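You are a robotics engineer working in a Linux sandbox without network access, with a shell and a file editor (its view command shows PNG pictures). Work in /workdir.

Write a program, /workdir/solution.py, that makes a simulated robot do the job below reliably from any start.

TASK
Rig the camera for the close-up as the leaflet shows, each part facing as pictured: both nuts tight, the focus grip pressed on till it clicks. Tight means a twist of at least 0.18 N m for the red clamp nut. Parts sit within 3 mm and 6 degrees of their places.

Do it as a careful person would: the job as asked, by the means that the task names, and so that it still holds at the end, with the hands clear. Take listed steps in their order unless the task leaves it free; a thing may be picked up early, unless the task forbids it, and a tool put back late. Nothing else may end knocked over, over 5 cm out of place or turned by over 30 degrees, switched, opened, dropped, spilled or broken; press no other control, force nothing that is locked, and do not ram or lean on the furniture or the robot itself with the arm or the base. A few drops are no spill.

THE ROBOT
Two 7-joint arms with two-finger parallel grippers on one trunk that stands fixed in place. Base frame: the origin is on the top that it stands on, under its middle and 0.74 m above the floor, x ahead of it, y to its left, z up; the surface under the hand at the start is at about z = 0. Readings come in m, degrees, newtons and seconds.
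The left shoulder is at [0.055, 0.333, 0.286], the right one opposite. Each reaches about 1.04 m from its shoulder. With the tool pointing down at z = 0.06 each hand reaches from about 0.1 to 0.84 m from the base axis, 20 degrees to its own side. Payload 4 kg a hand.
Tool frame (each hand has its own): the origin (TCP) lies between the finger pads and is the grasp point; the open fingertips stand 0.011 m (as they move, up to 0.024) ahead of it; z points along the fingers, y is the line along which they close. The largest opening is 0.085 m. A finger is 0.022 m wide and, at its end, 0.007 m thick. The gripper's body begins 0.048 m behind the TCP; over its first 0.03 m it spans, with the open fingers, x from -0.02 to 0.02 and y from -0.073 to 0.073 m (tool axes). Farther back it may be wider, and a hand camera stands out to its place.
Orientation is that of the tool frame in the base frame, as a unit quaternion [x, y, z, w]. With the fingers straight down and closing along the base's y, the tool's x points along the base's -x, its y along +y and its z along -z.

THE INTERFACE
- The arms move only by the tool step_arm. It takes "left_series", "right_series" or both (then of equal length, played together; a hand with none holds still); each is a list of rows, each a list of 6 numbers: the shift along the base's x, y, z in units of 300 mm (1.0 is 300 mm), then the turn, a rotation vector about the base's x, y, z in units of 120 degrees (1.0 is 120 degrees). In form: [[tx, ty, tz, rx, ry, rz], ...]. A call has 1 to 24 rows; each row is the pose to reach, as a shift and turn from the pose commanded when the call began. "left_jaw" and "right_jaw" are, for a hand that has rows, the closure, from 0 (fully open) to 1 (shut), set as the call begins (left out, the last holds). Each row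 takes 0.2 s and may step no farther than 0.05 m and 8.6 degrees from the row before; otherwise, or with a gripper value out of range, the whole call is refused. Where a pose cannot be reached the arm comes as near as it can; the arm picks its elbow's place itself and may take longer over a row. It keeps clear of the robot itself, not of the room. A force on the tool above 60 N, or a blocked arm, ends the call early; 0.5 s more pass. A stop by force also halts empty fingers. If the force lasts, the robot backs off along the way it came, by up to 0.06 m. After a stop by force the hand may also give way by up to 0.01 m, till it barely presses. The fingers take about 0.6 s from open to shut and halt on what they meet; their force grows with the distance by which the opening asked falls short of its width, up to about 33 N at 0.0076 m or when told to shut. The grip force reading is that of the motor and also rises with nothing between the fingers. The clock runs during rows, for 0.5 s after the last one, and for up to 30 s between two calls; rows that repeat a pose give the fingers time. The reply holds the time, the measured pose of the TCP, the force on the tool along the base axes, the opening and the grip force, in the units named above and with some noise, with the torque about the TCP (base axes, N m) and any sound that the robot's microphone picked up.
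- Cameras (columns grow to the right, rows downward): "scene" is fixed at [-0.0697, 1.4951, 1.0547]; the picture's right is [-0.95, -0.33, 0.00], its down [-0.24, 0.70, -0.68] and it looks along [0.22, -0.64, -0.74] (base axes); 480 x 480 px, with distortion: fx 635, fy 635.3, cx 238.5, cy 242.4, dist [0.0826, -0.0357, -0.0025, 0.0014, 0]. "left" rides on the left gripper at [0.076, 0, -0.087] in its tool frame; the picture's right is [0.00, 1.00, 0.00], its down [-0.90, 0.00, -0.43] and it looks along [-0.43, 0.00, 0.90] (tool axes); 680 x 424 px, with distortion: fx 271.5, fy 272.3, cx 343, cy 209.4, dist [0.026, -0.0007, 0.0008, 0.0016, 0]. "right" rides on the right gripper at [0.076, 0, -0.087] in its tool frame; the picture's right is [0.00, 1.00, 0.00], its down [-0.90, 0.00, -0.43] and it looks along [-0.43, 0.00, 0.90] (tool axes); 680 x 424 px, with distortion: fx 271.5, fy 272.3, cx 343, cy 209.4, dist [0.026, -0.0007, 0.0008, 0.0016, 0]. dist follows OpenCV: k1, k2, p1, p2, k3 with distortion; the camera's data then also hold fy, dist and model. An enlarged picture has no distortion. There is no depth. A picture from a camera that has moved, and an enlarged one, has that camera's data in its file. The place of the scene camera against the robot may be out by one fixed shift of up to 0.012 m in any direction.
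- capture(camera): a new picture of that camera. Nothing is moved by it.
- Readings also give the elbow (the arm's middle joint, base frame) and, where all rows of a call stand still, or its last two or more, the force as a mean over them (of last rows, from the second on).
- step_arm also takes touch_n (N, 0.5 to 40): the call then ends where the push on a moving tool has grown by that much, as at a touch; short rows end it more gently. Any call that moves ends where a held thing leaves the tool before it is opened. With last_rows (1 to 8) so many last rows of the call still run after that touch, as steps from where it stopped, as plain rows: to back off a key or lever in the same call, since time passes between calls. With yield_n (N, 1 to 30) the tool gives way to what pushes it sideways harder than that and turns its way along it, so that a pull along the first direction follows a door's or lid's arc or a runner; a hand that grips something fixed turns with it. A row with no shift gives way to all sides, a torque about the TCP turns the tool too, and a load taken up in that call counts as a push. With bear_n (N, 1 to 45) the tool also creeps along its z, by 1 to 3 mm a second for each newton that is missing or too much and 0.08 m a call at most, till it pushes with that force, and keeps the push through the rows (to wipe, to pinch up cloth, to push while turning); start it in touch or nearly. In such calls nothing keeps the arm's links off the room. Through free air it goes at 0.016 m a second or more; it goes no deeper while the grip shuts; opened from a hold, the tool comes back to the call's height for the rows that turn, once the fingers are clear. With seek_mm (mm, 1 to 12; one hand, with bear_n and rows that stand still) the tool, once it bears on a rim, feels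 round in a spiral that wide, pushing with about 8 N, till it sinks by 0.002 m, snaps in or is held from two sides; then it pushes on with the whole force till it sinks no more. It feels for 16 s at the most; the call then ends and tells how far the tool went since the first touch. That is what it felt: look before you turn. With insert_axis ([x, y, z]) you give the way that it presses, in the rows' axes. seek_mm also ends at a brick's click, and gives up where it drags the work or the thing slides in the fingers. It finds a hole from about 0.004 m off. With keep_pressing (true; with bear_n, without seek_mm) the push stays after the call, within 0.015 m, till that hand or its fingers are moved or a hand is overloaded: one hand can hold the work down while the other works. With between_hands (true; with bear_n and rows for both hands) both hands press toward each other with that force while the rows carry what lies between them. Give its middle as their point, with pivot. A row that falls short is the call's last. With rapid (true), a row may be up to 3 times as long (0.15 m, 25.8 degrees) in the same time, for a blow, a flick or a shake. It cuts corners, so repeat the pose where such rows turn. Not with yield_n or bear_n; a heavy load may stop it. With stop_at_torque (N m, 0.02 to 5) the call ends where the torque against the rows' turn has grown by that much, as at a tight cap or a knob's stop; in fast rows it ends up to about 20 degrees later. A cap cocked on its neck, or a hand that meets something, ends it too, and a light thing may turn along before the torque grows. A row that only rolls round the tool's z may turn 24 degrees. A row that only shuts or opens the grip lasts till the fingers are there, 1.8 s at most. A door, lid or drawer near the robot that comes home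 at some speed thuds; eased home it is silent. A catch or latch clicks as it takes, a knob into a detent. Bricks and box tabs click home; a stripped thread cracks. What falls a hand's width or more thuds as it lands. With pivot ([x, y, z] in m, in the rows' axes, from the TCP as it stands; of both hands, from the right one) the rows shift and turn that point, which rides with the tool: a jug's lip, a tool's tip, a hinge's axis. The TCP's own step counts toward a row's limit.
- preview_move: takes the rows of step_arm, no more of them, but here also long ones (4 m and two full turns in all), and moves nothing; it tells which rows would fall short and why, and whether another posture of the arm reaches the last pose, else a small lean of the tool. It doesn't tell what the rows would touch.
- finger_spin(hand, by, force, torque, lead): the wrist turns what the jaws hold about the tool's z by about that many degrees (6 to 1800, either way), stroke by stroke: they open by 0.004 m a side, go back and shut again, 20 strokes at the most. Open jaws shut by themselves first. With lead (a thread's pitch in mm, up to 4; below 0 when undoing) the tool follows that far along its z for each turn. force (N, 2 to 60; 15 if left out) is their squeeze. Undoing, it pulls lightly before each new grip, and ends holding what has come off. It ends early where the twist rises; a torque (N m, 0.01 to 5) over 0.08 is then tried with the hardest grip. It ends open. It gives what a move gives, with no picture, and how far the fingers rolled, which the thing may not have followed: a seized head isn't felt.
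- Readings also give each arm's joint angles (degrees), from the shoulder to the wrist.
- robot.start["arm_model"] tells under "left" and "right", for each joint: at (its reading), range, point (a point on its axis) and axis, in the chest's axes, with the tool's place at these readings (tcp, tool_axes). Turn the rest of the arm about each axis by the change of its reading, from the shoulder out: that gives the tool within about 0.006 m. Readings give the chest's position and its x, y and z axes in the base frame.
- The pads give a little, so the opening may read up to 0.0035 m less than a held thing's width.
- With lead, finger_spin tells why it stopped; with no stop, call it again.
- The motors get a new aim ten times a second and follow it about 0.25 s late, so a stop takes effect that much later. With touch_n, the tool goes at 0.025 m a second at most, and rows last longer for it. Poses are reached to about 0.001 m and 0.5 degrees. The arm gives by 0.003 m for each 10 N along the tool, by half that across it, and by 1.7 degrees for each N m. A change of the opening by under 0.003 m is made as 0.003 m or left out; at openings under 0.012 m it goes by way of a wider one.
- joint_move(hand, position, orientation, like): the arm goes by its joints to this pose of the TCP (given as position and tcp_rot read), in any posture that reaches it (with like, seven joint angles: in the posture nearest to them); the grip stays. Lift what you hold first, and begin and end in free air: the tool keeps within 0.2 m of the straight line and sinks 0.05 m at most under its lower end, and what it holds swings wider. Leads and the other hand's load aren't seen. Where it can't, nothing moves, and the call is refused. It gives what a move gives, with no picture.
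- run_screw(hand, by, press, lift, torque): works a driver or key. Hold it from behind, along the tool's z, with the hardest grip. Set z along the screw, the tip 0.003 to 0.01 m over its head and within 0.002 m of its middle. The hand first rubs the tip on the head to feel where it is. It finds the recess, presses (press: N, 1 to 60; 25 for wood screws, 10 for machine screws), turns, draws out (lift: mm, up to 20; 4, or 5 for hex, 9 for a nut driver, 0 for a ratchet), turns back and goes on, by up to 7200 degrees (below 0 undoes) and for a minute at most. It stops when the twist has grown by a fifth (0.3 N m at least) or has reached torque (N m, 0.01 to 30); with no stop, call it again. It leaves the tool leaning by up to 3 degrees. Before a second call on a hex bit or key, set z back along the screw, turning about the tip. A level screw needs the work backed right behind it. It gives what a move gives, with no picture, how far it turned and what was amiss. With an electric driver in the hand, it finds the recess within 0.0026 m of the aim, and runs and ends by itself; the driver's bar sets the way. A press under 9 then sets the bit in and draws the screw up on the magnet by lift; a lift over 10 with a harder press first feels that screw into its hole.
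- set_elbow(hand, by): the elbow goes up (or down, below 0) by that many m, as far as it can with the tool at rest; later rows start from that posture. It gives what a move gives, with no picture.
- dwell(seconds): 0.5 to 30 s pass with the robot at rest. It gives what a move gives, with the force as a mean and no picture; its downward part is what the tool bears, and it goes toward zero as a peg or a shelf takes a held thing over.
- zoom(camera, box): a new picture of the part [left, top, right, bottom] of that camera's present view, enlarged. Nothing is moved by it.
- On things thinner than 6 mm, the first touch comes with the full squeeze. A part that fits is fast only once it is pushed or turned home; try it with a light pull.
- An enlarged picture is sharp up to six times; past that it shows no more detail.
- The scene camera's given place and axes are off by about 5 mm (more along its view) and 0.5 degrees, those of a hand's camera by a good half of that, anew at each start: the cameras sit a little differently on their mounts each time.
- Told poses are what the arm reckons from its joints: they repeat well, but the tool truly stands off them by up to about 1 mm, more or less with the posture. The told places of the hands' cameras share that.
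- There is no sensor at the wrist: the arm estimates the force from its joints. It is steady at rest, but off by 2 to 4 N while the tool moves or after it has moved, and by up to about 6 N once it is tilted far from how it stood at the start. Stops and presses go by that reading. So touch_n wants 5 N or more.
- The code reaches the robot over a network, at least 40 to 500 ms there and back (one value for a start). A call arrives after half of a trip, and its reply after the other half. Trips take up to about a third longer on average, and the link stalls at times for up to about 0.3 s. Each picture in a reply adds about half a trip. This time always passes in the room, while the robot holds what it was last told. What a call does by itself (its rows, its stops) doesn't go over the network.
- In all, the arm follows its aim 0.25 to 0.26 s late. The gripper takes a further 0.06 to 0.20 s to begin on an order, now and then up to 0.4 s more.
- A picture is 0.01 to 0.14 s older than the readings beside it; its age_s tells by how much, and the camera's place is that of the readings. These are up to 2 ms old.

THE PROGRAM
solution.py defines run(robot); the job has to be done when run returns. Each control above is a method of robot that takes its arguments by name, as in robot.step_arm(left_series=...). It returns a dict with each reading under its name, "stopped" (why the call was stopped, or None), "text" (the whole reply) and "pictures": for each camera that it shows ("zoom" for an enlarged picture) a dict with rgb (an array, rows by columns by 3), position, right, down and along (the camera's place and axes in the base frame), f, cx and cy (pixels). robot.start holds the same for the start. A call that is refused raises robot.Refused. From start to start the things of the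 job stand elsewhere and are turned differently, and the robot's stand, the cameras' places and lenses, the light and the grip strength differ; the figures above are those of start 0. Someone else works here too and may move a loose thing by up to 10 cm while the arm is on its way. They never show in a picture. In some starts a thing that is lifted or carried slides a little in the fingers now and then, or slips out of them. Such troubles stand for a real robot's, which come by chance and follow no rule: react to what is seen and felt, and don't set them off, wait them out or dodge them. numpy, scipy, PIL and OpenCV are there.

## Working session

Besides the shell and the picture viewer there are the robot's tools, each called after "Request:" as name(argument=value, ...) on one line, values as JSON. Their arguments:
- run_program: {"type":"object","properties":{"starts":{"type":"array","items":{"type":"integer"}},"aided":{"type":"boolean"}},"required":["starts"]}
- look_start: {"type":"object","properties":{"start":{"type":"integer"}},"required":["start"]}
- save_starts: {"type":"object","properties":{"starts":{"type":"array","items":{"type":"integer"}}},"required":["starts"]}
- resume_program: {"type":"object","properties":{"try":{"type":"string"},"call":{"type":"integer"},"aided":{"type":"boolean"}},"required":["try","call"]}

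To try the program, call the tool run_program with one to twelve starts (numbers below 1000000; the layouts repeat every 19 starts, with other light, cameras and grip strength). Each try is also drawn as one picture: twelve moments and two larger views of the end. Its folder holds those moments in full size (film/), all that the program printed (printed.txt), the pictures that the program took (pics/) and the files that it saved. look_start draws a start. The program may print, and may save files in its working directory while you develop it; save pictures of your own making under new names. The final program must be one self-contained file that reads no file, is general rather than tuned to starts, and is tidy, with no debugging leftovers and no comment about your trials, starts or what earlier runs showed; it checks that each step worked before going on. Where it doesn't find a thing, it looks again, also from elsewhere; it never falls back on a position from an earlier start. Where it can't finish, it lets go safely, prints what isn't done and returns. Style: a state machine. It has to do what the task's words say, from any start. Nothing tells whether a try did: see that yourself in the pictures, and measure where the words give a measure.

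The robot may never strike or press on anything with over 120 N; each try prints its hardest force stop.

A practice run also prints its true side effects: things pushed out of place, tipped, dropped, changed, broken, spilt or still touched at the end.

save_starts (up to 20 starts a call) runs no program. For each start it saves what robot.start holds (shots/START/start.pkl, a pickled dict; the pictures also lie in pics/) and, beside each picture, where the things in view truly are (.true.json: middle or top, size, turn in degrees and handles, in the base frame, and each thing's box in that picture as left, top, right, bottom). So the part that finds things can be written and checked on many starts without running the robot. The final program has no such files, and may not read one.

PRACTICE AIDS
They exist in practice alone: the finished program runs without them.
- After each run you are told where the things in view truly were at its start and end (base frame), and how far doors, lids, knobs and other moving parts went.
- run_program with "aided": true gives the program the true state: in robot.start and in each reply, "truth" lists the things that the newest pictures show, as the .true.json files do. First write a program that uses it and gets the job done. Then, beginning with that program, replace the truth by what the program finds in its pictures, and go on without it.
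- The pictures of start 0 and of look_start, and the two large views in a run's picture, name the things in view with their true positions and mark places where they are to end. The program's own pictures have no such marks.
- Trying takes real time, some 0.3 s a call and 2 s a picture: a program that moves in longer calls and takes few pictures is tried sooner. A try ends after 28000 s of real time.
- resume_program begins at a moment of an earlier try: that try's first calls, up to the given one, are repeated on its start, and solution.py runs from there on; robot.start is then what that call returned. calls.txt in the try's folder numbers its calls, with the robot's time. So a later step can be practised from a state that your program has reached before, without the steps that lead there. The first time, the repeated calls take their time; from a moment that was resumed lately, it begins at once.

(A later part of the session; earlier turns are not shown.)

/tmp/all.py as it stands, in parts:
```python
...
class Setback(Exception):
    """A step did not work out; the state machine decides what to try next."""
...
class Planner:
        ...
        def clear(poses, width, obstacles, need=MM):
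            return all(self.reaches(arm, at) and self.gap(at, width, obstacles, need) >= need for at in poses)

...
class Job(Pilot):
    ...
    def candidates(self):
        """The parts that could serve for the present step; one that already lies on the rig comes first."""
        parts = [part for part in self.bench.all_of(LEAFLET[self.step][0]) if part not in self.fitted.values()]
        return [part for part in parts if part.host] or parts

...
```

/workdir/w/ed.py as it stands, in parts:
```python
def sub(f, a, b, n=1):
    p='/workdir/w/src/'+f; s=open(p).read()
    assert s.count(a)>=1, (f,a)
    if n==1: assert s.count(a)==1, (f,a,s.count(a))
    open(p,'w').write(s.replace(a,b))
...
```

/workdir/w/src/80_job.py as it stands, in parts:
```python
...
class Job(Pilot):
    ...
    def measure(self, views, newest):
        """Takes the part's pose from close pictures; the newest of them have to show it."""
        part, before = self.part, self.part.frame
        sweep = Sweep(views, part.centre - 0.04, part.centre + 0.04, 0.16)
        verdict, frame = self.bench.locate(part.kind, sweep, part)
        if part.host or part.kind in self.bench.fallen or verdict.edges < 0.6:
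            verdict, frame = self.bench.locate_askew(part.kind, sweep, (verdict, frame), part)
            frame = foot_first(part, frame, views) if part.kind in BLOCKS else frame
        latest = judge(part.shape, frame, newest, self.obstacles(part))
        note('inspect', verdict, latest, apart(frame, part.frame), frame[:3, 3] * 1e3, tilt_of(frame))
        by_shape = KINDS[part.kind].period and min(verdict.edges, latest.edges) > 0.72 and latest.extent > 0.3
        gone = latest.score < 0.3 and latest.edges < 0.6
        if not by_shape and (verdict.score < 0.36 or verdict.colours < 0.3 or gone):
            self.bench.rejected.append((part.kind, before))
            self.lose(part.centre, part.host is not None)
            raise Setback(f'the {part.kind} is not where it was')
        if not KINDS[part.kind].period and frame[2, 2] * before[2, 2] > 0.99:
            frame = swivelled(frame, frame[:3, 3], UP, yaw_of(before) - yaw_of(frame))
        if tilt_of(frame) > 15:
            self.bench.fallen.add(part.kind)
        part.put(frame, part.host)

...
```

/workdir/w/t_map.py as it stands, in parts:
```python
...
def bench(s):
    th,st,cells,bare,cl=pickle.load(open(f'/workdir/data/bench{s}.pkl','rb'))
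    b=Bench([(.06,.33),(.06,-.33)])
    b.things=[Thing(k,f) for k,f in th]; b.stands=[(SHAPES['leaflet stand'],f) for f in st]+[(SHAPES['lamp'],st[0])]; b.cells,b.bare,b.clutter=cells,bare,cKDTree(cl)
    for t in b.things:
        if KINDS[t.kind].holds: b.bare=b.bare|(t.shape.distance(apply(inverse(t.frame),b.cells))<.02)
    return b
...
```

```bash
cd /workdir; sed -n 1,170p w/src/80_job.py
```

```text
# ---------------------------------------------------------------- the job

HOSTS = {host for _, host, _ in LEAFLET}
FASTENED = ('nut', 'grip')
SURROUNDS = Shape([box(both(45), both(45), (-15, 20), DARK)]).corners
PINNED, PIN_TOUCH = ('clamp', 'nut', 'grip'), 15.0
FEELERS = ((0, 0), (-0.5, 0), (0, -0.8), (-1.2, 0), (1.1, 0), (0, 0.9), (-2.4, 0), (2.4, 0), (1.2, -1.2), (-1.2, 1.2),
           (-1.2, -1.2), (1.2, 1.2), (4, 0), (-4, 0))
NUT_TORQUE, NUT_PITCH, PRESS_FORCE = 0.3, 1.0, 36.0
DIP = 2 * MM
PATIENCE, MOST_ROUNDS, MOST_REVIEWS = 12, 30, 4


class Job(Pilot):
    """The state machine; each state is a method that returns the next state."""

    def __init__(self, robot):
        super().__init__(robot)
        self.fitted, self.origins = {}, {}
        self.step, self.move, self.lost_at = None, None, None
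        self.setbacks, self.rounds, self.stalls, self.fastenings, self.reviews = (Counter() for _ in range(5))
        self.attempts, self.searches, self.review_due = 0, 0, False

    def run(self):
        state = self.survey
        while state:
            try:
                state = state()
            except Setback as setback:
                print(f'{state.__name__}: {setback}')
                self.setbacks[self.step] += 1
                state = self.recover if self.setbacks[self.step] < PATIENCE else self.finish

    # Finding things

    def survey(self):
        """Finds the sled and the kit, and how the left camera sits on its hand."""
        self.fold()
        views = self.tour(FIRST_STOPS, 40 * self.setbacks[None])
        shape = SHAPES['sled']
        guess = Sweep(views, (0.2, -0.1), (0.5, 0.8), 0.17).search(shape, np.eye(4), 360, 1)[0][1]
        frame, self.arm.correction = calibrate(alone(shape), guess, views, self.arm.correction, 8 * MM)
        if judge(shape, frame, views).score < KINDS['sled'].proof:
            raise Setback('the sled is not in sight')
        self.bench.things = [Thing('sled', frame)]
        self.make_room()
        views += self.tour(MORE_STOPS)
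        self.travel(tool_pose((frame[0, 3] + 0.05, frame[1, 3], SURVEY_HEIGHT), 180, (0, 30)))
        views.append(self.look())
        self.calibrate_on(self.bench.sled, views)
        self.bench.map_table(self.bench.recognise_all(views))
        return self.search if self.bench.lacks_parts() else self.choose

    def search(self):
        """Looks over the whole table for what is missing, from other sides than before."""
        self.searches += 1
        views = self.tour(FIRST_STOPS + MORE_STOPS, 70 * (-1) ** self.searches)
        for rack in self.bench.all_of('card rack') if any(self.bench.missing(kind) for kind in CARDS) else ():
            views += self.circle(rack.centre, 0.16, (-110, 0, 110), apply(rack.frame, rack.shape.corners * 1.5))
        self.bench.recognise_all(views, 0.8)
        note('searched', [kind for kind in KINDS if self.bench.missing(kind)])
        if self.step is not None and not self.candidates():
            kind = LEAFLET[self.step][0]
            self.bench.fallen.add(kind)
            self.bench.recognise_all(views, 0.8)
            if not self.candidates():
                raise Setback(f'the {kind} is not in sight')
        return self.choose

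    def lose(self, place, fallen):
        """Forgets where the part is, so that it will be looked for round this place."""
        self.bench.things.remove(self.part)
        self.held, self.lost_at = None, place * [1, 1, 0]
        if fallen:
            self.bench.fallen.add(self.part.kind)
            self.review_due = True

    def look_round(self):
        """Looks for a part round the place where it was lost."""
        place, self.lost_at = self.lost_at, None
        self.bench.refresh(self.circle(place, 0.2, (-110, 0, 110)), place, self.review_due)
        note('looked round', [kind for kind in KINDS if self.bench.missing(kind)], [(t.kind, t.centre * 1e3, tilt_of(t.frame)) for t in self.bench.all_of(self.part.kind)])
        return self.search if self.bench.lacks_parts() else self.choose

    # Choosing and taking a part

    def candidates(self):
        """The parts that could serve for the present step; one that already lies on the rig comes first."""
        parts = [part for part in self.bench.all_of(LEAFLET[self.step][0]) if part not in self.fitted.values()]
        return [part for part in parts if part.host] or parts

    def choose(self):
        """Plans the next move toward the leaflet's first open step."""
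        if self.lost_at is not None:
            return self.look_round
        if self.review_due and self.reviews[len(self.fitted)] < MOST_REVIEWS:
            return self.review
        self.step = next((step for step in range(len(LEAFLET)) if step not in self.fitted), None)
        self.rounds[self.step] += 1
        if self.step is None or self.rounds[self.step] > MOST_ROUNDS:
            return self.finish
        parts = self.candidates()
        if not parts:
            return self.search
        for self.part in parts:
            if self.is_home(self.part.frame):
                self.part.put(self.goal(), self.seat()[0])
                return self.examine
        moves = [move for move in (self.planner.plan(part, *self.seat()) for part in parts) if move]
        if not moves and self.stalls[self.step]:
            moves = [move for move in (self.planner.clearing(part, *self.seat()) for part in parts) if move]
        if not moves:
            self.planner.failed.clear()
            self.planner.awkward.add(self.part.kind)
            self.stalls[self.step] += 1
            note('!! no hand can take the', self.part.kind, self.part.centre * 1e3, tilt_of(self.part.frame))
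            if self.part.host:
                return self.examine
            return self.drag if self.stalls[self.step] % 3 == 0 else self.scrutinize
        self.move = min(moves, key=lambda move: move.cost)
        self.part = self.move.part
        self.use(self.move.arm)
        if not self.arm.calibrated:
            self.calibrate_on(self.bench.sled if self.move.host else self.part)
        return self.inspect

    def scrutinize(self):
        """Looks closely all round a part that no hand seems able to take."""
        part, side = self.part, 25 * (-1) ** self.stalls[self.step]
        self.use_eye(part.centre)
        corners = apply(part.frame, part.shape.corners)
        views = self.circle(part.centre, 0.11, (side - 105, side, side + 105), corners, 0.03)
        self.measure(views, views)
        return self.choose

    def drag(self):
        """Shifts a part that no hand can take with the shut fingertips, and has it looked for again."""
        stroke = self.planner.stroke(self.part, (self.stalls[self.step] // 3 - 1) % 3)
        if stroke is None:
            raise Setback(f'no finger can get at the {self.part.kind}')
        arm, start, length = stroke
        self.use(arm)
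        self.travel(raised(start, 0.04), 0.0)
        lowest = start if is_on_edge(self.part) else raised(start, -0.012)
        touched = arm.play(between(arm.aim, lowest, 0.002), touch_n=TOUCH)
        note('drag', arm.side, start[:3, 3] * 1e3, length * 1e3, 180 - tilt_of(start), touched, (arm.tool - start)[:3, 3] * 1e3, arm.reading('wrist_force'))
        push = {'bear_n': TOUCH} if touched else {'touch_n': 2 * TOUCH}
        arm.play(between(arm.aim, shift(length) @ arm.aim, 0.003), **push)
        note('dragged', (arm.tool - start)[:3, 3] * 1e3, arm.reading('wrist_force'))
        arm.forget_aim()
        self.line(raised(arm.aim, 0.06), 0.015)
        self.lose(self.part.centre + length, True)
        return self.choose

    def seat(self):
        """What the present step's part goes on, and its pose in that thing's frame."""
        _, host, place = LEAFLET[self.step]
        return self.bench.all_of(host)[0], shift(np.array(place) * MM)

    def goal(self):
        host, seat = self.seat()
        return host.frame @ seat

    def rule_out(self, frame, reason=''):
        """Keeps the planner from choosing the present grasp again at this pose of the part; gives the setback."""
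        self.planner.failed.append((self.arm, self.move.grasp, frame))
        return Setback(reason)
```

```bash
cd /workdir; sed -n 245,420p w/src/80_job.py; sed -n 490,549p w/src/80_job.py
```

```text
        return KINDS[self.part.kind].guide * MM if self.move.host else self.move.exit.straight - 6 * MM

    def watch_load(self, *more):
        """A picture of the held part and of further points, and the part's pose in the hand by that picture."""
        if not self.is_gripped():
            raise Setback(f'the {self.part.kind} has left the hand')
        view = self.look(np.vstack([self.near_pads(self.arm.tool @ self.held), *more]))
        return view, self.track_load(view)

    def carry(self):
        """Brings the part high over its goal and makes sure of the sled and of the part's seat in the hand."""
        move, low = self.move, self.mouth() + 0.02
        over = self.bench.top_of(self.bench.sled, self.part) + 0.015 - move.goal[2, 3] - self.part.shape.low[2]
        high = move.host and over > low and self.planner.reaches(self.arm, self.seat_tool(over))
        self.travel(self.seat_tool(over if high else low))
        self.held = self.watch_load()[1]
        if move.host and not self.measure_sled([self.hide_load(self.look(apply(move.goal, SURROUNDS * 1.8)))], 5 * MM):
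            self.find_sled()
            fittings = self.planner.fittings(self.part, *self.seat(), (self.arm, move.grasp))
            self.move = fittings[0] if fittings else self.way_back()
            self.travel(self.seat_tool(self.mouth() + 0.02))
        self.line(self.seat_tool(self.mouth() + 0.02), 0.02)
        self.attempts = 0
        return self.align

    def way_back(self):
        """The move that returns the held part to where it was taken from, if the hand can; else the present move."""
        move, origin = self.move, self.origins[self.part]
        shape, straight = self.part.shape, 0.022 if self.part.kind in CARDS else 0.012
        access = self.planner.access(self.arm, shape, origin, move.grasp, self.obstacles(), PICK_MARGINS, straight)
        return replace(move, host=None, seat=origin, exit=access) if access else move

    def align(self):
        """Measures the held part and its seat in one picture, just above the guides."""
        move = self.move
        self.line(self.seat_tool(self.mouth() + 0.006), 0.005, touch_n=TOUCH)
        view, self.held = self.watch_load(apply(raised(move.goal, self.mouth() / 2), SURROUNDS))
        if move.host:
            view = self.hide_load(view)
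            if not self.measure_sled([view], 2.5 * MM):
                raise Setback('the sled is not where it was')
            if move.host.host:
                frame, share = self.refit(move.host, [view], 1.5 * MM, MEASURED)
                note('host', share, difference(move.host.frame, frame) * 1e3)
                move.host.put(frame, move.host.host)
        return self.insert

    def insert(self):
        """Lowers the part into its guides; each new attempt feels for them a little farther aside."""
        arm, mouth = self.arm, self.mouth()
        drop = KINDS[self.part.kind].drop * MM if self.move.host else 0.0
        aside = self.seat_tool(0)[:3, :2] @ FEELERS[self.attempts] * [MM, MM, 0]
        above, entered, seated = (shift(aside) @ self.seat_tool(height)
                                  for height in (mouth + 0.004, max(mouth - 0.005, drop), drop))
        self.line(above, 0.01)
        poses = between(above, entered, 0.0015) + between(entered, seated, 0.003)
        if self.move.host and self.move.host.kind == 'floodlight':
            if not self.enters_freely(entered):
                return self.retry
            poses = between(arm.aim, seated, 0.003)
        stopped = arm.play(poses, touch_n=PIN_TOUCH if self.move.host and self.part.kind in PINNED else TOUCH)
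        short = arm.tool[2, 3] - seated[2, 3]
        note('inserted', self.attempts, stopped, difference(seated, arm.tool) * 1e3, arm.reading('wrist_force'))
        if not self.is_gripped():
            raise Setback(f'the {self.part.kind} has left the hand')
        if not self.move.host:
            if short > 0.005 and self.move.seat is not self.origins[self.part]:
                self.bench.occupy(self.part.shape, self.move.seat)
                raise Setback(f'the place for the {self.part.kind} is not free')
            return self.release if short < 0.007 else self.retry
        if short > max(mouth - 0.005 - drop, 0.002):
            return self.retry
        if short > 0.004:
            stopped = arm.play(between(arm.aim, seated, 0.002), touch_n=2 * TOUCH)
            note('pushed', stopped, difference(seated, arm.tool) * 1e3)
        return self.settle

    def enters_freely(self, entered):
        """Goes into the floodlight's slot by sight, since the bar under it would tip before a touch is felt."""
        bar = self.move.host.host
        for tool in (entered, raised(entered, -5 * MM)):
            if self.arm.play(between(self.arm.aim, tool, 0.0015), touch_n=TOUCH):
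                return False
            view = self.look(np.vstack([apply(thing.frame, thing.shape.corners) for thing in (bar, self.move.host)]))
            if self.is_tipped(bar, self.hide_load(view)):
                return False
        return True

    def settle(self):
        """Makes sure, before letting go, that the part went in and that neither it nor the bar gave way instead."""
        move, corners = self.move, self.part.shape.corners
        on_bar = move.host.kind == 'bar'
        view, held = self.watch_load(*([apply(move.host.frame, move.host.shape.corners)] if on_bar else []))
        rise = (apply(view.tool @ held, corners) - apply(move.goal, corners))[:, 2].max()
        note('settle', rise * 1e3 - KINDS[self.part.kind].drop)
        if rise > (KINDS[self.part.kind].drop + 5.5) * MM and self.setbacks[self.step] < 2:
            return self.retry
        return self.retry if on_bar and self.is_tipped(move.host, self.hide_load(view)) else self.release

    def retry(self):
        """Lifts the part off the rim that it has met."""
        self.attempts += 1
        self.lift(self.mouth() + 0.006)
        if self.attempts == len(FEELERS):
            raise Setback(f'the {self.part.kind} does not go in')
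        return self.align

    def lift(self, height):
        """Raises the held part to this height over its goal; where the arm cannot, it draws back instead."""
        arm = self.arm
        top = raised(arm.aim, max(self.seat_tool(height)[2, 3] - arm.aim[2, 3], 0.005))
        if arm.play(between(arm.aim, top, 0.006)):
            self.line(raised(arm.aim, 0.04, -arm.aim[:3, 2]), 0.01)

    def release(self):
        """Opens the fingers and backs off."""
        move = self.move
        self.arm.set_width(move.exit.opening)
        self.held = None
        self.part.put(self.goal() if move.host else move.goal, move.host)
        self.line(raised(self.arm.aim, BACK_OFF, move.exit.way), 0.015)
        return self.verify if move.host else self.choose

    # Fastening

    def tighten(self):
        """Runs the nut down, centring the hand between turns, till the twist has stopped it twice running."""
        self.use(self.move.arm)
        arm, stops, opening = self.arm, 0, 0.042
        tool = raised(self.move.goal @ self.move.grasp.tool, -2.5 * MM)
        self.travel(raised(tool, 0.045), opening)
        self.line(tool, 0.005, touch_n=TOUCH)
        for _ in range(9):
            angle = 120 if stops else 720
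            reply = self.link.call('finger_spin', hand=arm.side, by=angle, torque=NUT_TORQUE, lead=NUT_PITCH)
            arm.forget_aim()
            note('spin', (arm.tool - tool)[:3, 3] * 1e3, reply['text'])
            stops = stops + 1 if 'twist' in (reply['stopped'] or '') else 0
            arm.set_width(opening)
            if stops == 2:
                self.fastenings[self.step] += 1
                self.line(raised(arm.aim, BACK_OFF), 0.015)
                return self.verify
            self.line(tool_pose(tool[:3, 3], yaw_and_lean(arm.tool)[0]), 0.01)
        raise Setback('the nut does not come tight')

    def press(self):
        """Presses the focus grip on with the shut fingertips till it is heard to snap in."""
        self.use(self.move.arm)
        top = raised(self.goal(), self.part.shape.high[2] + fingertip(0))
        tool = tool_pose(top[:3, 3], yaw_and_lean(self.move.goal @ self.move.grasp.tool)[0])
        self.travel(raised(tool, 0.04), 0.0)
        self.line(raised(tool, 0.012), 0.01, touch_n=TOUCH)
        force = PRESS_FORCE + 4 * bool(self.setbacks[self.step])
        stopped = self.arm.play(between(self.arm.aim, raised(tool, -0.016), 0.0015), touch_n=force)
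        note('pressed', stopped, difference(tool, self.arm.tool) * 1e3, self.arm.reading('wrist_force'), self.link.heard)
        self.line(raised(tool, BACK_OFF - 0.02), 0.012, FULL_OPENING / 2)
        if 'snap' not in self.link.heard and 'click' not in self.link.heard:
            raise Setback('the focus grip did not click')
        self.fastenings[self.step] += 1
        return self.verify

    # Checking

    def toward_goal(self, frame):
        return min(twins(self.part.kind, frame), key=lambda twin: apart(twin, self.goal())[1])

    def is_home(self, frame):
        """Whether the part would be on its seat at this pose; one that is yet to be fastened may stand higher."""
        offset = inverse(self.goal()) @ self.toward_goal(frame)
        if self.part.kind in FASTENED and not self.fastenings[self.step]:
            offset[2, 3] = max(offset[2, 3] - 0.007, min(offset[2, 3], 0))
        angle = apart(offset, np.eye(4))[1] if KINDS[self.part.kind].period else tilt_of(offset)
        return np.linalg.norm(offset[:3, 3]) < 3 * MM and angle < 5

    def measure_fitted(self, views):

    # Setbacks and the end

    def recover(self):
        """Gets the hand clear after a setback, and takes up the work again."""
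        arm = self.arm
        arm.forget_aim()
        if not self.bench.stands:
            return self.survey
        if self.held is not None and self.is_gripped():
            self.lift(self.mouth() + 0.02)
            self.use(arm)
            if self.setbacks[self.step] % 2 == 0:
                self.rule_out(self.origins[self.part])
            if self.setbacks[self.step] % 2 == 0 or not self.move.host:
                self.move = self.way_back()
            return self.carry
        if self.held is not None and self.move.host and apart(arm.tool, self.seat_tool(0))[0] < self.mouth() + 0.012:
            self.part.put(self.goal(), self.move.host)
            self.held, self.review_due = None, True
            self.line(raised(arm.aim, BACK_OFF), 0.015)
            return self.examine
        if self.held is not None:
            back = (self.origins[self.part] - arm.tool)[:3, 3] * [1, 1, 0]
            self.lose(arm.tool[:3, 3] + unit(back) * min(np.linalg.norm(back), 0.08), True)
        self.back_off()
        return self.choose

    def back_off(self):
        """Opens the fingers a little and draws the hand back from whatever it is near."""
        arm = self.arm
        if not self.planner.is_free(arm, arm.tool, arm.width, self.obstacles(), 0.014):
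            arm.set_width(min(arm.width + 0.012, FULL_OPENING))
            self.line(raised(arm.aim, 0.06, -arm.tool[:3, 2]), 0.015)

    def set_down(self):
        """Leaves the held part where it was taken from or, failing that, on what lies under it."""
        arm = self.arm
        with suppress(Setback):
            self.travel(raised(self.origins[self.part], 0.03) @ inverse(self.held))
        arm.play(between(arm.aim, raised(arm.aim, -arm.aim[2, 3]), 0.004), touch_n=TOUCH)
        self.part.put(arm.tool @ self.held)
        self.held = None

    def finish(self):
        """Leaves the hands empty and clear, and tells what is not done."""
        undone = [LEAFLET[step][0] for step in range(len(LEAFLET)) if step not in self.fitted]
        print('not fitted: ' + ', '.join(undone) if undone else 'the camera is rigged')
        with suppress(Setback):
            self.arm.forget_aim()
            if self.held is not None and self.is_gripped():
                self.set_down()
            self.held = None
            self.back_off()
            self.park()
        return None


def run(robot):
    Job(robot).run()
```

```bash
cd /workdir; cat w/src/40_bench.py
```

```text
# ---------------------------------------------------------------- what stands on the table

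@dataclass(eq=False)
class Thing:
    """A recognised thing; `local` is its pose in its host's frame, or in the base frame if it has no host."""
    kind: str
    local: np.ndarray
    host: 'Thing' = None

    @property
    def shape(self):
        return SHAPES[self.kind]

    @property
    def frame(self):
        return self.host.frame @ self.local if self.host else self.local

    @property
    def centre(self):
        return apply(self.frame, self.shape.middle)

    def put(self, frame, host=None):
        self.host, self.local = host, inverse(host.frame) @ frame if host else frame


def nearest_gap(points, solids, limit):
    """The least distance of the points from the (shape, pose) pairs, up to a limit."""
    low, high = points.min(0), points.max(0)
    for shape, frame in solids:
        corners = apply(frame, shape.corners)
        if (corners.min(0) - limit < high).all() and (corners.max(0) + limit > low).all():
            local = (points - frame[:3, 3]) @ frame[:3, :3]
            local = local[((local > shape.low - max(limit, 0)) & (local < shape.high + max(limit, 0))).all(1)]
            if len(local):
                limit = min(limit, shape.distance(local).min())
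    return limit


def table_slack(kind):
    """The lens may lie in its cradle, and a rod in its rack or beside it."""
    return ON_TABLE + slack(0, 0, {'lens': 3, 'rod': 1}.get(kind, 0), 0, 0, 0)


def likeliest(matches):
    """Of the (verdict, pose) pairs that score about best, the one with the most evidence; earlier ones win ties."""
    top = max((verdict.score for verdict, _ in matches), default=0.0)
    best = Verdict(evidence=-math.inf), None
    for verdict, frame in matches:
        if verdict.score >= 0.8 * top and verdict.evidence > best[0].evidence + 0.02 * abs(verdict.evidence):
            best = verdict, frame
    return best


def hops(frame):
    """Poses near a fitted one, from which a fit that has caught on the wrong one of two close edges comes free."""
    return ([raised(frame, height * MM) for height in (-12, -6, 6, 12)] + [frame @ pose(x * MM) for x in both(4)]
            + [frame @ turn((0, 1, 0), angle) for angle in both(6)])


def foot_first(part, frame, views):
    """A block's pose with its foot where it was taken to be, unless the chamfers show at the other end.

    A card that stands on end has not left its rack or its slot, so its foot is down.
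    """
    ends = frame, upended(part.kind, frame)
    if part.kind in CARDS and min(map(tilt_of, ends)) < 30:
        return min(ends, key=tilt_of)
    same, other = sorted(ends, key=lambda at: -at[:3, 2] @ part.frame[:3, 2])
    marks = [chamfer_strength(part.shape, at, views) for at in (same, other)]
    note('chamfers', *marks)
    return other if marks[1] > max(2 * marks[0], 0.3) and part.kind != 'clamp' else same


class Bench:
    """The recognised things, the fixed obstacles and a map of where the table is bare."""

    def __init__(self, shoulders):
        self.things = []
        self.robot = [(SHAPES['trunk'], np.eye(4))] + [(SHAPES['column'], pose(*at[:2])) for at in shoulders]
        self.stands = []
        self.cells, self.bare = np.zeros((0, 3)), np.zeros(0, bool)
        self.clutter = None
        self.rejected = []
        self.fallen = set()

    def all_of(self, kind):
        return [thing for thing in self.things if thing.kind == kind]

    @property
    def sled(self):
        return self.all_of('sled')[0]

    def family(self, thing):
        """The thing and all that is mounted on it."""
        return [thing] + [member for child in self.things if child.host is thing for member in self.family(child)]

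    def top_of(self, thing, *without):
        return max(apply(member.frame, member.shape.corners)[:, 2].max()
                   for member in self.family(thing) if member not in without)

    def pieces(self, thing):
        return [(member.shape, inverse(thing.frame) @ member.frame) for member in self.family(thing)]

    def solids(self, *without):
        return [(thing.shape, thing.frame) for thing in self.things if thing not in without] + self.robot + self.stands

    def missing(self, kind):
        return max(sum(step[0] == kind for step in LEAFLET), 1) - len(self.all_of(kind))

    def lacks_parts(self):
        return any(self.missing(kind) for kind, _, _ in LEAFLET)

    def is_possible(self, kind, frame, others):
        """Whether a thing at this pose would lie on the table and outside all others, and is no known look-alike."""
        shape = SHAPES[kind]
        core = apply(frame, (shape.probe[::4] + shape.middle) / 2)
        if self.stands and TABLE_TOP.distance(apply(inverse(self.stands[0][1]), core)).mean() > 0.005:
            return False
        inside = sum(other.distance(apply(inverse(at), core)) < 0 for other, at in others)
        doubts = sum(name == kind and apart(frame, at)[0] < 0.015 for name, at in self.rejected)
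        return np.mean(inside > 0) <= 0.12 and doubts < 2

    def restings(self, kind):
        """How a kind may be lying: as it was laid ready, or on any of its faces once one has fallen."""
        traits, poses = KINDS[kind], []
        if kind in self.fallen:
            poses = [lying(kind, spin) for spin in traits.falls]
            poses += [lying(kind, STANDING)] if kind == 'rod' else []
        return [pose(z=traits.rest * MM)] + poses

    def matches(self, kind, frame, views, reach, others):
        """Fits a kind near a pose: a rod also slid along, others turned end for end."""
        shape, starts = SHAPES[kind], [frame]
        if kind == 'rod':
            starts += [frame @ pose(x * MM) for x in (-9, 9, -18, 18, -27, 27, -36, 36)]
        elif KINDS[kind].holds and (KINDS[kind].period == 360 or tilt_of(frame) > 30):
            starts.append(swivelled(frame, apply(frame, shape.middle), UP, 180))
        frames = [fit(alone(shape), start, views, reach, table_slack(kind), others) for start in starts]
        return [(judge(shape, at, views, others), at) for at in frames]

    def guesses(self, kind, sweep, restings, others, count):
        """The likeliest rough poses of a kind in a sweep, for the ways of lying that are given."""
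        found = []
        for resting in restings:
            period = KINDS[kind].period if tilt_of(resting) < 1 or tilt_of(resting) > 179 else 360
            found += sweep.search(SHAPES[kind], resting, period or 1, 14 if len(restings) == 1 else 3)
        poses = [at for _, at in sorted(found, key=lambda match: -match[0])[:300]]
        return list(islice((at for at in poses if self.is_possible(kind, at, others)), count))

    def locate(self, kind, sweep, known=None):
        """The verdict on the likeliest level pose of a kind in a sweep, and that pose; `known` is to be found again."""
        others, restings = self.solids(known), self.restings(kind)
        found = self.matches(kind, known.frame, sweep.views, 8 * MM, others) if known else []
        for resting in restings:
            for guess in self.guesses(kind, sweep, [resting], others, 2 if known or len(restings) > 1 else 4):
                found += [match for match in self.matches(kind, guess, sweep.views, 5 * MM, others)
                          if self.is_possible(kind, match[1], others)]
        return likeliest(found)

    def locate_askew(self, kind, sweep, best, known=None):
        """The (verdict, pose) pair so far, or a clearly better one in which the part leans or lies on something."""
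        def rated(starts, reach):
            frames = [fit(alone(shape), at, sweep.views, reach, ASKEW, others) for at in starts if at is not None]
            frames = [upended(kind, at) if kind in BLOCKS and tilt_of(at) > 120 else at for at in frames]
            return [(judge(shape, at, sweep.views, others), at) for at in frames]

        shape, others = SHAPES[kind], self.solids(known)
        floors = np.arange(0, self.top_of(self.sled), STOREY)
        if known:
            floors = [max(apply(known.frame, shape.vertices)[:, 2].min() - STOREY / 2, 0)]
        level = [best[1]] + [at for resting in self.restings(kind)
                             for at in self.guesses(kind, sweep, [resting], others, 1)]
        for floor in floors:
            starts = self.guesses(kind, sweep, [raised(at, floor) for at in leanings(kind)], others, 12)
            found, level = rated(starts + level, 8 * MM), []
            found += rated(hops(likeliest(found)[1]), 4 * MM) if found else []
            rival = likeliest([(verdict, at) for verdict, at in found
                               if apply(at, shape.vertices)[:, 2].min() > -3 * MM
                               and self.is_possible(kind, at, others)])
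            new, old = rival[0], best[0]
            if new.edges > old.edges + 0.07 and new.edges * new.score > old.edges * old.score:
                best = rival
            if best[0].edges > 0.6 and best[0].score > KINDS[kind].proof:
                break
        return best

    def recognise(self, kind, sweep, strictness=1.0, askew=False):
        """Adds as many things of a kind as are missing and can be made out in the sweep."""
        while self.missing(kind) > 0:
            verdict, frame = self.locate(kind, sweep)
            if askew:
                verdict, frame = self.locate_askew(kind, sweep, (verdict, frame))
            if verdict.score < KINDS[kind].proof * strictness or askew and verdict.edges < 0.5:
                return
            self.things.append(Thing(kind, frame))

    def refresh(self, views, place, knocked):
        """Follows or forgets the loose things near a place that have shifted, and looks there for what is missing."""
        sweep = Sweep(views, place - 0.18, place + 0.18, 0.16)
        loose = [thing for thing in self.things[1:] if not thing.host]
        for thing in [thing for thing in loose if np.abs(thing.centre - place)[:2].max() < 0.18]:
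            others, proof = self.solids(thing), KINDS[thing.kind].proof
            frame = fit(alone(thing.shape), thing.frame, views, 4 * MM, table_slack(thing.kind), others)
            verdict = judge(thing.shape, frame, views, others)
            if verdict.extent > 1 and verdict.edges < 0.55:
                rival, frame = self.locate(thing.kind, sweep, thing)
                if rival.score > max(proof, verdict.score + 0.1):
                    thing.put(frame)
                elif verdict.score < 0.6 * proof and KINDS[thing.kind].holds:
                    self.things.remove(thing)
                    self.fallen |= {thing.kind} if knocked else set()
        for kind in KINDS:
            self.recognise(kind, sweep, askew=kind in self.fallen)

    def recognise_all(self, views, strictness=1.0):
        """Looks for everything that is missing, large things first, and again for racks that their parts half hide."""
        y = self.sled.frame[1, 3]
        sweep = Sweep(views, (-0.04, y - 0.46), (0.7, y + 0.42), 0.16)
        for kind in (*KINDS, 'rod rack', 'card rack'):
            if self.missing(kind) > 0 and kind in CARDS and self.all_of('card rack'):
                middle = self.all_of('card rack')[0].frame[:2, 3]
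                self.recognise(kind, Sweep(views, middle - 0.08, middle + 0.08), strictness)
            if self.missing(kind) > 0:
                self.recognise(kind, sweep, strictness)
            if kind == 'rod rack' and not self.stands:
                self.place_leaflets(views)
        return sweep

    def place_leaflets(self, views):
        """The leaflet leans behind the racks; the place to its right belongs to another job's leaflet."""
        guesses = [pose(*(rack.frame[:2, 3] + offset)) for kind, offset in
                   (('card rack', (0.035, 0.26)), ('rod rack', (0.045, 0))) for rack in self.all_of(kind)]
        guesses.append(pose(*(self.sled.frame[:2, 3] + (0.15, 0))))
        freedom = ON_TABLE * [1, 1, 1, 1, 1, 0.05]
        frames = [fit(alone(SHAPES['leaflet']), guess, views, 0.012, freedom, self.solids()) for guess in guesses]
        frame = max(frames, key=lambda at: judge(SHAPES['leaflet'], at, views, self.solids()).edges)
        self.stands = [(SHAPES['leaflet stand'], frame @ pose(y=y)) for y in (0, -0.68)] + [(SHAPES['lamp'], frame)]

    def map_table(self, sweep):
        """Marks where the table is bare but for the parts, and where something low stands that is not of the kit."""
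        shares = []
        for layer in (0, 3):
            plain_sum, total = 0, 0
            for image, weight, view in sweep.flattened(layer):
                colours = cv2.blur(image / view.grey, (3, 3))
                value, spread = colours.max(2), np.ptp(colours, axis=2)
                plain_sum += weight * ((spread < 0.11 * value) & (value > 0.55) & (value < 1.42))
                total += weight
            shares.append((plain_sum / (total + 1e-6), total))
        step = (slice(sweep.pad, -sweep.pad, 3),) * 2
        self.cells = np.dstack([sweep.grid[step], np.full(sweep.grid[step].shape[:2], 0.01)]).reshape(-1, 3)
        self.bare = ((shares[0][0] > 0.5) & (shares[0][1] > 0.3))[step].ravel()
        foreign = ((shares[1][0] < 0.12) & (shares[1][1] > 0.6))[step].ravel()
        for shape, frame in self.solids():
            foreign &= shape.distance(apply(inverse(frame), self.cells)) > 0.016
        for thing in self.things:
            if KINDS[thing.kind].holds and not KINDS[thing.kind].rest:
                self.bare |= thing.shape.distance(apply(inverse(thing.frame), self.cells)) < 0.02
        self.clutter = cKDTree(np.vstack([self.cells[foreign], -UP]))

    def occupy(self, shape, frame):
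        """Notes that something stands where the shape would lie at this pose."""
        self.bare &= shape.distance(apply(inverse(frame), self.cells)) > 0.02

    def free_spots(self, part):
        """The roomiest places on bare table near the sled, and a search tree of the places that are taken."""
        taken = ~self.bare | (np.abs(self.cells[:, 1] - self.sled.centre[1]) > 0.39)
        for shape, frame in self.solids(part):
            taken |= shape.distance(apply(inverse(frame), self.cells)) < 0.004
        tree = cKDTree(self.cells[taken, :2])
        room = tree.query(self.cells[:, :2])[0] * (self.cells[:, 0] > 0.05) * (self.cells[:, 0] < 0.5)
        spots = []
        while room.max() > 0.025 and len(spots) < 16:
            spots.append(self.cells[room.argmax(), :2])
            room[np.linalg.norm(self.cells[:, :2] - spots[-1], axis=1) < 0.06] = 0
        return spots, tree
```

```bash
cd /workdir; cp -r w/src w/src_v10; python3 - <<'E'
exec(open('/workdir/w/ed.py').read())
sub(J,"""        gone = latest.score < 0.3 and latest.edges < 0.6
        if not by_shape and (verdict.score < 0.36 or verdict.colours < 0.3 or gone):
            self.bench.rejected.append((part.kind, before))
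""","""        unlike = verdict.score < 0.36 or verdict.colours < 0.3
        gone = latest.score < 0.3 and latest.edges < 0.6 and self.setbacks[self.step] < 2
        if not by_shape and (unlike or gone):
            self.bench.rejected += [(part.kind, before)] if unlike else []
""")
sub(J,"""            if not self.candidates():
                raise Setback(f'the {kind} is not in sight')
""","""            if not self.candidates():
                self.bench.rejected.clear()
                raise Setback(f'the {kind} is not in sight')
""")
E
cat w/src/30_vision.py
```

```text
# ---------------------------------------------------------------- pictures and fitting

HUES = {RED: (2, 14, 0.4), YELLOW: (55, 22, 0.2), TEAL: (182, 16, 0.25), PURPLE: (286, 18, 0.25),
        GREEN: (128, 28, 0.25), ORANGE: (25, 14, 0.4), BLUE: (220, 14, 0.35), SLATE: (214, 16, 0.13)}
TABLE_POINTS = np.stack(np.meshgrid(np.arange(0, 0.52, 0.012), np.arange(-0.6, 1.1, 0.012), [0]), -1).reshape(-1, 3)


def slack(x, y, z, *degrees):
    """How freely a fit may shift (mm) and turn a thing."""
    return np.r_[np.array([x, y, z]) * MM, np.radians(degrees)]


ON_TABLE = slack(30, 30, 0.2, 0.06, 0.06, 29)
ASKEW = slack(6, 6, 10, 8, 8, 8)


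def ramp(values, zero, one):
    return np.clip((values - zero) / (one - zero), 0, 1)


def likeness(colours, tint):
    """How well colours (rows by columns by 3, relative to the table's grey) suit a tint, from 0 to 1."""
    hue, saturation, value = np.moveaxis(cv2.cvtColor(colours.astype(np.float32), cv2.COLOR_RGB2HSV), -1, 0)
    saturation = saturation * value / (value + 0.1)
    if tint in HUES:
        middle, spread, least = HUES[tint]
        return ramp(np.abs(wrap(hue - middle)), spread * 1.4, spread * 0.7) * ramp(saturation, least * 0.6, least * 1.2)
    if tint == SCREEN:
        return ramp(value, 0.5, 0.8)
    zero, one = {DARK: (0.95, 0.6), HOLE: (0.9, 0.5), METAL: (0.7, 1.3), WHITE: (0.9, 1.3), CHROME: (0, 1.2)}[tint]
    return ramp(value, zero, one) * ramp(saturation, 0.32, 0.18)


def sample(image, pixels):
    return cv2.remap(image, pixels.astype(np.float32), None, cv2.INTER_LINEAR, borderMode=cv2.BORDER_CONSTANT)


def structure(image, blur):
    """The colour structure tensor (xx, xy, yy) of an image, relative to its local brightness."""
    image = cv2.GaussianBlur(image.astype(np.float32), (0, 0), blur)
    level = cv2.blur(cv2.blur(image.mean(2), (15, 15)), (15, 15))[..., None] + 25
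    gx, gy = (cv2.Sobel(image, cv2.CV_32F, dx, 1 - dx) * ((blur + 0.6) / 8) / level for dx in (1, 0))
    third = np.full((1, 3), 1 / 3, np.float32)
    return np.dstack([cv2.transform(product, third) for product in (gx * gx, gx * gy, gy * gy)])


def edge_strength(tensor, nx, ny):
    """How strong an edge with this normal is, less what points the other way."""
    xx, xy, yy = np.moveaxis(tensor, -1, 0)
    across = xx * (nx * nx) + xy * (2 * nx * ny) + yy * (ny * ny)
    return np.sqrt(np.maximum(across, 0)) - 1.5 * np.sqrt(np.maximum(xx + yy - across, 0))


class View:
    """An undistorted picture with the poses of its camera (x right, y down, z along the view) and of the tool."""

    def __init__(self, rgb, frame, f, cx, cy, blockers=(), tool=None):
        self.rgb, self.frame, self.f, self.centre, self.tool = rgb, frame, f, np.array([cx, cy]), tool
        self.size = np.array(rgb.shape[1::-1])
        self.blockers = list(blockers)
        self.tensors = {}

    @property
    def eye(self):
        return self.frame[:3, 3]

    @cached_property
    def grey(self):
        """The table's colour in this picture."""
        points = TABLE_POINTS[self.sees(TABLE_POINTS)]
        colours = sample(self.rgb, self.project(points)[None])[0] if len(points) else np.zeros((0, 3))
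        colours = colours[(np.ptp(colours, axis=1) < 0.3 * colours.max(1)) & (colours.min(1) > 70)]
        return np.median(colours, 0).astype(np.float32) if len(colours) > 8 else np.full(3, 150, np.float32)

    @cached_property
    def open_area(self):
        """A coarse mask (one cell for 4 x 4 pixels) of what no blocker hides."""
        pixels = np.stack(np.meshgrid(*(np.arange(1.5, n, 4) for n in self.size)), -1)
        rays, free = self.rays(pixels.reshape(-1, 2)), np.ones(pixels.shape[:2], bool)
        for shape, frame in self.blockers:
            free &= np.isinf(shape.cast(apply(inverse(frame), self.eye), rays @ frame[:3, :3])[0]).reshape(free.shape)
        return cv2.erode(np.float32(free), np.ones((3, 3)), borderValue=0)

    def project(self, points):
        local = (points - self.eye) @ self.frame[:3, :3]
        return local[..., :2] / np.maximum(local[..., 2:], 1e-6) * self.f + self.centre

    def rays(self, pixels):
        local = (np.asarray(pixels, float) - self.centre) / self.f
        return unit(np.concatenate([local, np.ones_like(local[..., :1])], -1) @ self.frame[:3, :3].T)

    def inside(self, pixels, margin=2):
        return ((pixels > margin) & (pixels < self.size - 1 - margin)).all(-1)

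    def sees(self, points, others=()):
        """Which points are in the picture and not behind a blocker or one of the (shape, pose) pairs."""
        seen = self.inside(self.project(points))
        seen[seen] = ~hidden(self.eye, points[seen], self.blockers + list(others))
        return seen

    def colours(self, points):
        """The points' colours against the table's: as seen, and two guesses at what a burnt-out colour really is."""
        seen = sample(self.rgb, self.project(points)[None])[0].astype(np.float32)
        less_glare = np.maximum(2 * seen - 255, 0)
        return np.array([seen / self.grey,
                         np.where(seen.max(1, keepdims=True) > 250, less_glare / self.grey.mean(), seen / self.grey),
                         np.where(seen[:, :1] > 248, less_glare * [1.25, 1, 1], seen) / self.grey])

    def tensor(self, blur):
        if blur not in self.tensors:
            self.tensors[blur] = structure(self.rgb, blur)
        return self.tensors[blur]


def hidden(eye, points, solids):
    """Which points lie behind one of the (shape, pose) pairs as seen from the eye."""
    result = np.zeros(len(points), bool)
    if not len(points):
        return result
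    rays, distance = unit(points - eye), np.linalg.norm(points - eye, axis=1)
    for shape, frame in solids:
        toward = apply(frame, shape.middle) - eye
        if toward @ toward - (rays @ toward).max() ** 2 < shape.radius ** 2:
            result |= shape.cast(apply(inverse(frame), eye), rays @ frame[:3, :3])[0] < distance - 0.6 * MM
    return result


@dataclass
class Edges:
    """Model edge points in one view and the picture's edges near each; offsets are in metres."""
    view: View
    points: np.ndarray
    normals: np.ndarray
    offsets: np.ndarray
    weights: np.ndarray
    pixel: float
    spacing: float

    @property
    def matched(self):
        tolerance = max(1.2 * self.pixel, 0.45 * MM)
        return np.minimum((self.weights * (np.abs(self.offsets) < tolerance)).max(1) * 2, 1)


def find_edges(view, shape, frame, reach, others=()):
    if not view.inside(view.project(apply(frame, np.vstack([shape.corners, shape.middle]))), -60).any():
        return None
    pixel = np.linalg.norm(apply(frame, shape.middle) - view.eye) / view.f
    spacing = max(2.5 * pixel, shape.radius / 70)
    points, along = shape.outline(apply(inverse(frame), view.eye), spacing)
    points, along = apply(frame, points), along @ frame[:3, :3].T
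    seen = view.sees(points, others)
    points, along = points[seen], along[seen]
    if not len(points):
        return None
    normals = unit(np.cross(along, points - view.eye))
    pixels = view.project(points)
    tangent = unit(view.project(points + along * MM) - pixels)
    across = tangent[:, ::-1] * [1, -1]
    per_metre = ((view.project(points + normals * MM) - pixels) * across).sum(1) / MM
    blur = 1.6 if reach > 14 * pixel else 0.8
    half = int(min(max(reach / pixel, 4), 90) / blur) + 1
    steps = np.arange(-half, half + 1) * blur
    line = pixels[:, None] + across[:, None] * steps[None, :, None]
    strength = np.mean([edge_strength(sample(view.tensor(blur), line + tangent[:, None] * k * blur),
                                      across[:, :1], across[:, 1:]) for k in (-2, 0, 2)], axis=0)
    before, at, after = strength[:, :-2], strength[:, 1:-1], strength[:, 2:]
    peak = (at > before) & (at >= after) & (at > 0.006)
    fine = (before - after) / (2 * np.minimum(before - 2 * at + after, -1e-9))
    weights = np.where(peak, at ** 2 / (at ** 2 + 0.03 ** 2) + np.minimum(at, 0.3), 0)
    offsets = (steps[1:-1] + np.where(peak, fine, 0) * blur) / per_metre[:, None]
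    best = np.argsort(-weights, axis=1)[:, :6]
    return Edges(view, points, normals, *(np.take_along_axis(v, best, 1) for v in (offsets, weights)), pixel, spacing)


def solve_edges(found, slopes, prior_slopes, prior_gaps, reach):
    """The parameter step that lays the model edges on the picture's, matching ever more strictly."""
    slopes = np.vstack(slopes)
    offsets, weights = (np.vstack([getattr(e, key) for e in found]) for key in ('offsets', 'weights'))
    floor = np.concatenate([np.full(len(e.points), max(0.8 * e.pixel, 0.22 * MM)) for e in found])
    step = np.zeros(slopes.shape[1])
    for spread in np.geomspace(reach / 2, max(reach / 8, 0.2 * MM), 8):
        sigma = np.maximum(spread, floor)
        gaps = offsets - (slopes @ step)[:, None]
        match = weights * np.exp(-0.5 * (gaps / sigma[:, None]) ** 2)
        match /= match.sum(1, keepdims=True) + 0.15
        trust = 1 / (6 * floor) ** 2
        normal = (slopes.T * (match.sum(1) * trust)) @ slopes + prior_slopes.T @ prior_slopes
        step = np.linalg.solve(normal, slopes.T @ ((match * offsets).sum(1) * trust) + prior_slopes.T @ prior_gaps)
    return step


def shrinking(reach):
    """Ever smaller search distances, ending near a millimetre."""
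    return np.geomspace(reach, min(reach, 1.2 * MM), 2 + int(math.log2(max(reach / (2 * MM), 1))))


def slopes_about(edges, origin):
    return np.c_[edges.normals, np.cross(edges.points - origin, edges.normals)]


def edges_of(pieces, frame, views, reach, others):
    """The edges of a rigid set of (shape, pose within the frame) pieces, which may hide each other."""
    placed = [(shape, frame @ offset) for shape, offset in pieces]
    found = (find_edges(view, *piece, reach, placed[:i] + placed[i + 1:] + list(others))
             for view in views for i, piece in enumerate(placed))
    return [edges for edges in found if edges]


def fit(pieces, start, views, reach, freedom=ON_TABLE, others=(), axes=np.eye(3)):
    """The pose that suits the pictures' edges; the freedom tells how far it may stray along and about the axes."""
    frame, prior = start, np.kron(np.eye(2), axes.T) / freedom[:, None]
    for distance in shrinking(reach):
        found = edges_of(pieces, frame, views, distance, others)
        if found:
            slopes = [slopes_about(e, frame[:3, 3]) for e in found]
            frame = nudged(frame, solve_edges(found, slopes, prior, prior @ difference(frame, start), distance))
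    return frame


def calibrate(pieces, frame, views, correction, reach, others=()):
    """Fits a thing on the table and the camera's seat on the hand together, and corrects the views."""
    start = frame
    prior = np.diag(1 / np.r_[ON_TABLE, [2.5 * MM] * 3, [math.radians(0.35)] * 3])
    for distance in [reach, *shrinking(reach), 1.2 * MM]:
        found = edges_of(pieces, frame, views, distance, others)
        if not found:
            break
        slopes = [np.c_[slopes_about(e, frame[:3, 3]),
                        -slopes_about(e, e.view.eye) @ np.kron(np.eye(2), e.view.frame[:3, :3])] for e in found]
        gaps = np.r_[difference(frame, start), difference(correction, np.eye(4))]
        step = solve_edges(found, slopes, prior, prior @ gaps, distance)
        frame, change = nudged(frame, step[:6]), nudged(np.eye(4), step[6:])
        correction = correction @ change
        for view in views:
            view.frame = view.frame @ change
    return frame, correction


def alone(shape):
    return [(shape, np.eye(4))]


@dataclass
class Verdict:
    """How well pictures bear out a pose: the shares of edges and colours found, and how much was in view.

    The evidence grows with each edge found and shrinks with each one missed, which tells look-alike poses apart.
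    """
    edges: float = 0.0
    colours: float = 0.0
    extent: float = 0.0
    evidence: float = 0.0

    @property
    def score(self):
        return self.edges * (0.3 + 0.7 * self.colours) * self.extent / (self.extent + 0.1)


def judge(shape, frame, views, others=()):
    edges, colours, weights, extent, evidence = [], {}, [], 0.0, 0.0
    skin = apply(frame, shape.probe)
    for view in views:
        found = find_edges(view, shape, frame, MM, others)
        if found is None:
            continue
        rays = unit(skin - view.eye)
        depth, face = shape.cast(apply(inverse(frame), view.eye), rays @ frame[:3, :3])
        front = np.abs(depth - np.linalg.norm(skin - view.eye, axis=1)) < MM
        seen = front & view.sees(skin, others)
        if not seen.any():
            continue
        share = seen.sum() / front.sum()
        extent += share
        edges.append(found.matched.mean())
        evidence += (found.matched - 0.35).sum() * found.spacing
        weights.append(share ** 2 / max(found.pixel, MM))
        observed, tints = view.colours(skin[seen]), shape.tints[face[seen]]
        for tint in set(tints):
            colours.setdefault(tint, []).append(likeness(observed[:, tints == tint], tint).max(0))
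    if not edges:
        return Verdict()
    colours = [np.concatenate(values) for values in colours.values()]
    colour = np.average([c.mean() for c in colours], weights=[len(c) ** 0.5 for c in colours])
    return Verdict(np.average(edges, weights=weights), colour, extent, evidence * (0.3 + 0.7 * colour))


def chamfer_strength(shape, frame, views):
    """How clearly the pictures show chamfered corners where a block at this pose has its foot."""
    total, aside, along = 0.0, np.linspace(-0.25, 0.25, 7)[:, None, None], np.linspace(-0.25, 0.25, 3)[:, None]
    for view, corner in product(views, shape.corners[::2]):
        a, b = view.project(apply(frame, [corner - np.sign(corner) * 1.2 * MM, corner + UP * 2 * MM]))
        across = (b - a)[::-1] * [1, -1]
        tensors = sample(view.tensor(0.8), (a + b) / 2 + aside * across + along * (b - a))
        total += max(edge_strength(tensors, *unit(across)).mean(1).max(), 0)
    return total


class Sweep:
    """Pictures laid over each other on level planes, where a thing's upper edges coincide at their height."""
    CELL, LAYER, BINS = 2.5 * MM, 4 * MM, 8

    def __init__(self, views, low, high, border=0.09):
        self.views, self.pad = views, int(border / self.CELL) + 2
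        self.origin = np.asarray(low[:2]) - self.pad * self.CELL
        count = ((np.asarray(high[:2]) - low[:2]) / self.CELL).astype(int) + 2 * self.pad
        self.grid = np.stack(np.meshgrid(*(np.arange(n) for n in count)), -1) * self.CELL + self.origin
        self.maps = {}

    def flattened(self, layer):
        """Each view's colours on the plane, with a weight for how well it sees each cell."""
        x, y = self.origin
        for view in self.views:
            plane = np.array([[self.CELL, 0, x], [0, self.CELL, y], [0, 0, layer * self.LAYER]])
            plane[:, 2] -= view.eye
            lens = np.array([[view.f, 0, view.centre[0]], [0, view.f, view.centre[1]], [0, 0, 1]])
            onto = lens @ view.frame[:3, :3].T @ plane
            flags, size = cv2.INTER_LINEAR | cv2.WARP_INVERSE_MAP, self.grid.shape[1::-1]
            coarse = np.array([[0.25, 0, -0.375], [0, 0.25, -0.375], [0, 0, 1]])
            weight = cv2.warpPerspective(view.open_area, coarse @ onto, size, flags=flags)
            offset = np.float32(self.grid - view.eye[:2])
            weight *= (offset @ view.frame[:2, 2] + plane[2, 2] * view.frame[2, 2] > 0)
            weight /= (1 + (offset ** 2).sum(-1) / plane[2, 2] ** 2) ** 1.5
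            if weight.any():
                image = cv2.warpPerspective(view.rgb, onto, size, flags=flags, borderMode=cv2.BORDER_REPLICATE)
                yield image, weight, view

    def prepare(self, layer, tints):
        tints = [tint for tint in tints if (layer, tint) not in self.maps]
        channels = [] if (layer, -1) in self.maps else list(range(-self.BINS, 0))
        if not tints + channels:
            return
        sums = {key: np.zeros(self.grid.shape[:2], np.float32) for key in tints + channels}
        total = np.full(self.grid.shape[:2], 0.1, np.float32)
        for image, weight, view in self.flattened(layer):
            total += weight
            for tint in tints:
                sums[tint] += likeness(image / view.grey, tint) * weight
            tensor = structure(image, 0.6) if channels else None
            for channel in channels:
                angle = channel * math.pi / self.BINS
                strength = np.maximum(edge_strength(tensor, math.cos(angle), math.sin(angle)), 0)
                sums[channel] += strength / (strength + 0.04) * weight
        for key, values in sums.items():
            levels = np.uint8(values / total * 255 + 0.5)
            self.maps[layer, key] = cv2.dilate(levels, np.ones((3, 3))) if key < 0 else levels

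    def tally(self, points, channels):
        """For each place of the origin, the mean of the maps under the points."""
        rows, columns = np.array(self.grid.shape[:2]) - 2 * self.pad
        total = np.zeros((rows, columns), np.uint32)
        cells = np.clip(np.round(points[:, :2] / self.CELL).astype(int) + self.pad, 0, 2 * self.pad)
        for (i, j), z, channel in zip(cells, points[:, 2], channels):
            total += self.maps[round(z / self.LAYER), channel][j:j + rows, i:i + columns]
        return np.float32(total) / (255 * len(points))

    def search(self, shape, resting, period, count):
        """The likeliest poses of a shape in a resting pose whose look repeats every `period` degrees."""
        above = apply(inverse(resting), UP * 6)
        rim, along = shape.outline(above, shape.radius / 12)
        rim, along = apply(resting, rim), along @ resting[:3, :3].T
        rim, along = rim[np.abs(along[:, 2]) < 0.7], along[np.abs(along[:, 2]) < 0.7]
        rays = unit(shape.probe - above)
        depth, face = shape.cast(above, rays)
        top = np.flatnonzero(np.abs(depth - np.linalg.norm(shape.probe - above, axis=1)) < MM)
        top = top[::len(top) // 40 + 1]
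        patches, tints = apply(resting, shape.probe[top]), shape.tints[face[top]]
        for layer in {round(z / self.LAYER) for z in np.r_[rim[:, 2], patches[:, 2]]}:
            self.prepare(layer, set(tints[np.round(patches[:, 2] / self.LAYER) == layer]))
        yaws = np.arange(0, period, min(15, math.degrees(2.2 * self.CELL / shape.radius)))
        best, best_yaw = 0, 0
        for yaw in yaws:
            spin = pose(yaw=yaw)
            bins = np.round((np.arctan2(along[:, 1], along[:, 0]) + math.radians(yaw + 90)) / math.pi * self.BINS)
            scores = (self.tally(apply(spin, rim), bins.astype(int) % self.BINS - self.BINS)
                      * (0.15 + self.tally(apply(spin, patches), tints)))
            best, best_yaw = np.maximum(best, scores), np.where(scores > best, yaw, best_yaw)
        peaks = np.argwhere(best == cv2.dilate(best, np.ones((9, 9))))
        peaks = peaks[np.argsort(-best[tuple(peaks.T)])[:count]]
        return [(float(best[j, i]), pose(*self.grid[j + self.pad, i + self.pad], 0, best_yaw[j, i]) @ resting)
                for j, i in peaks]
```

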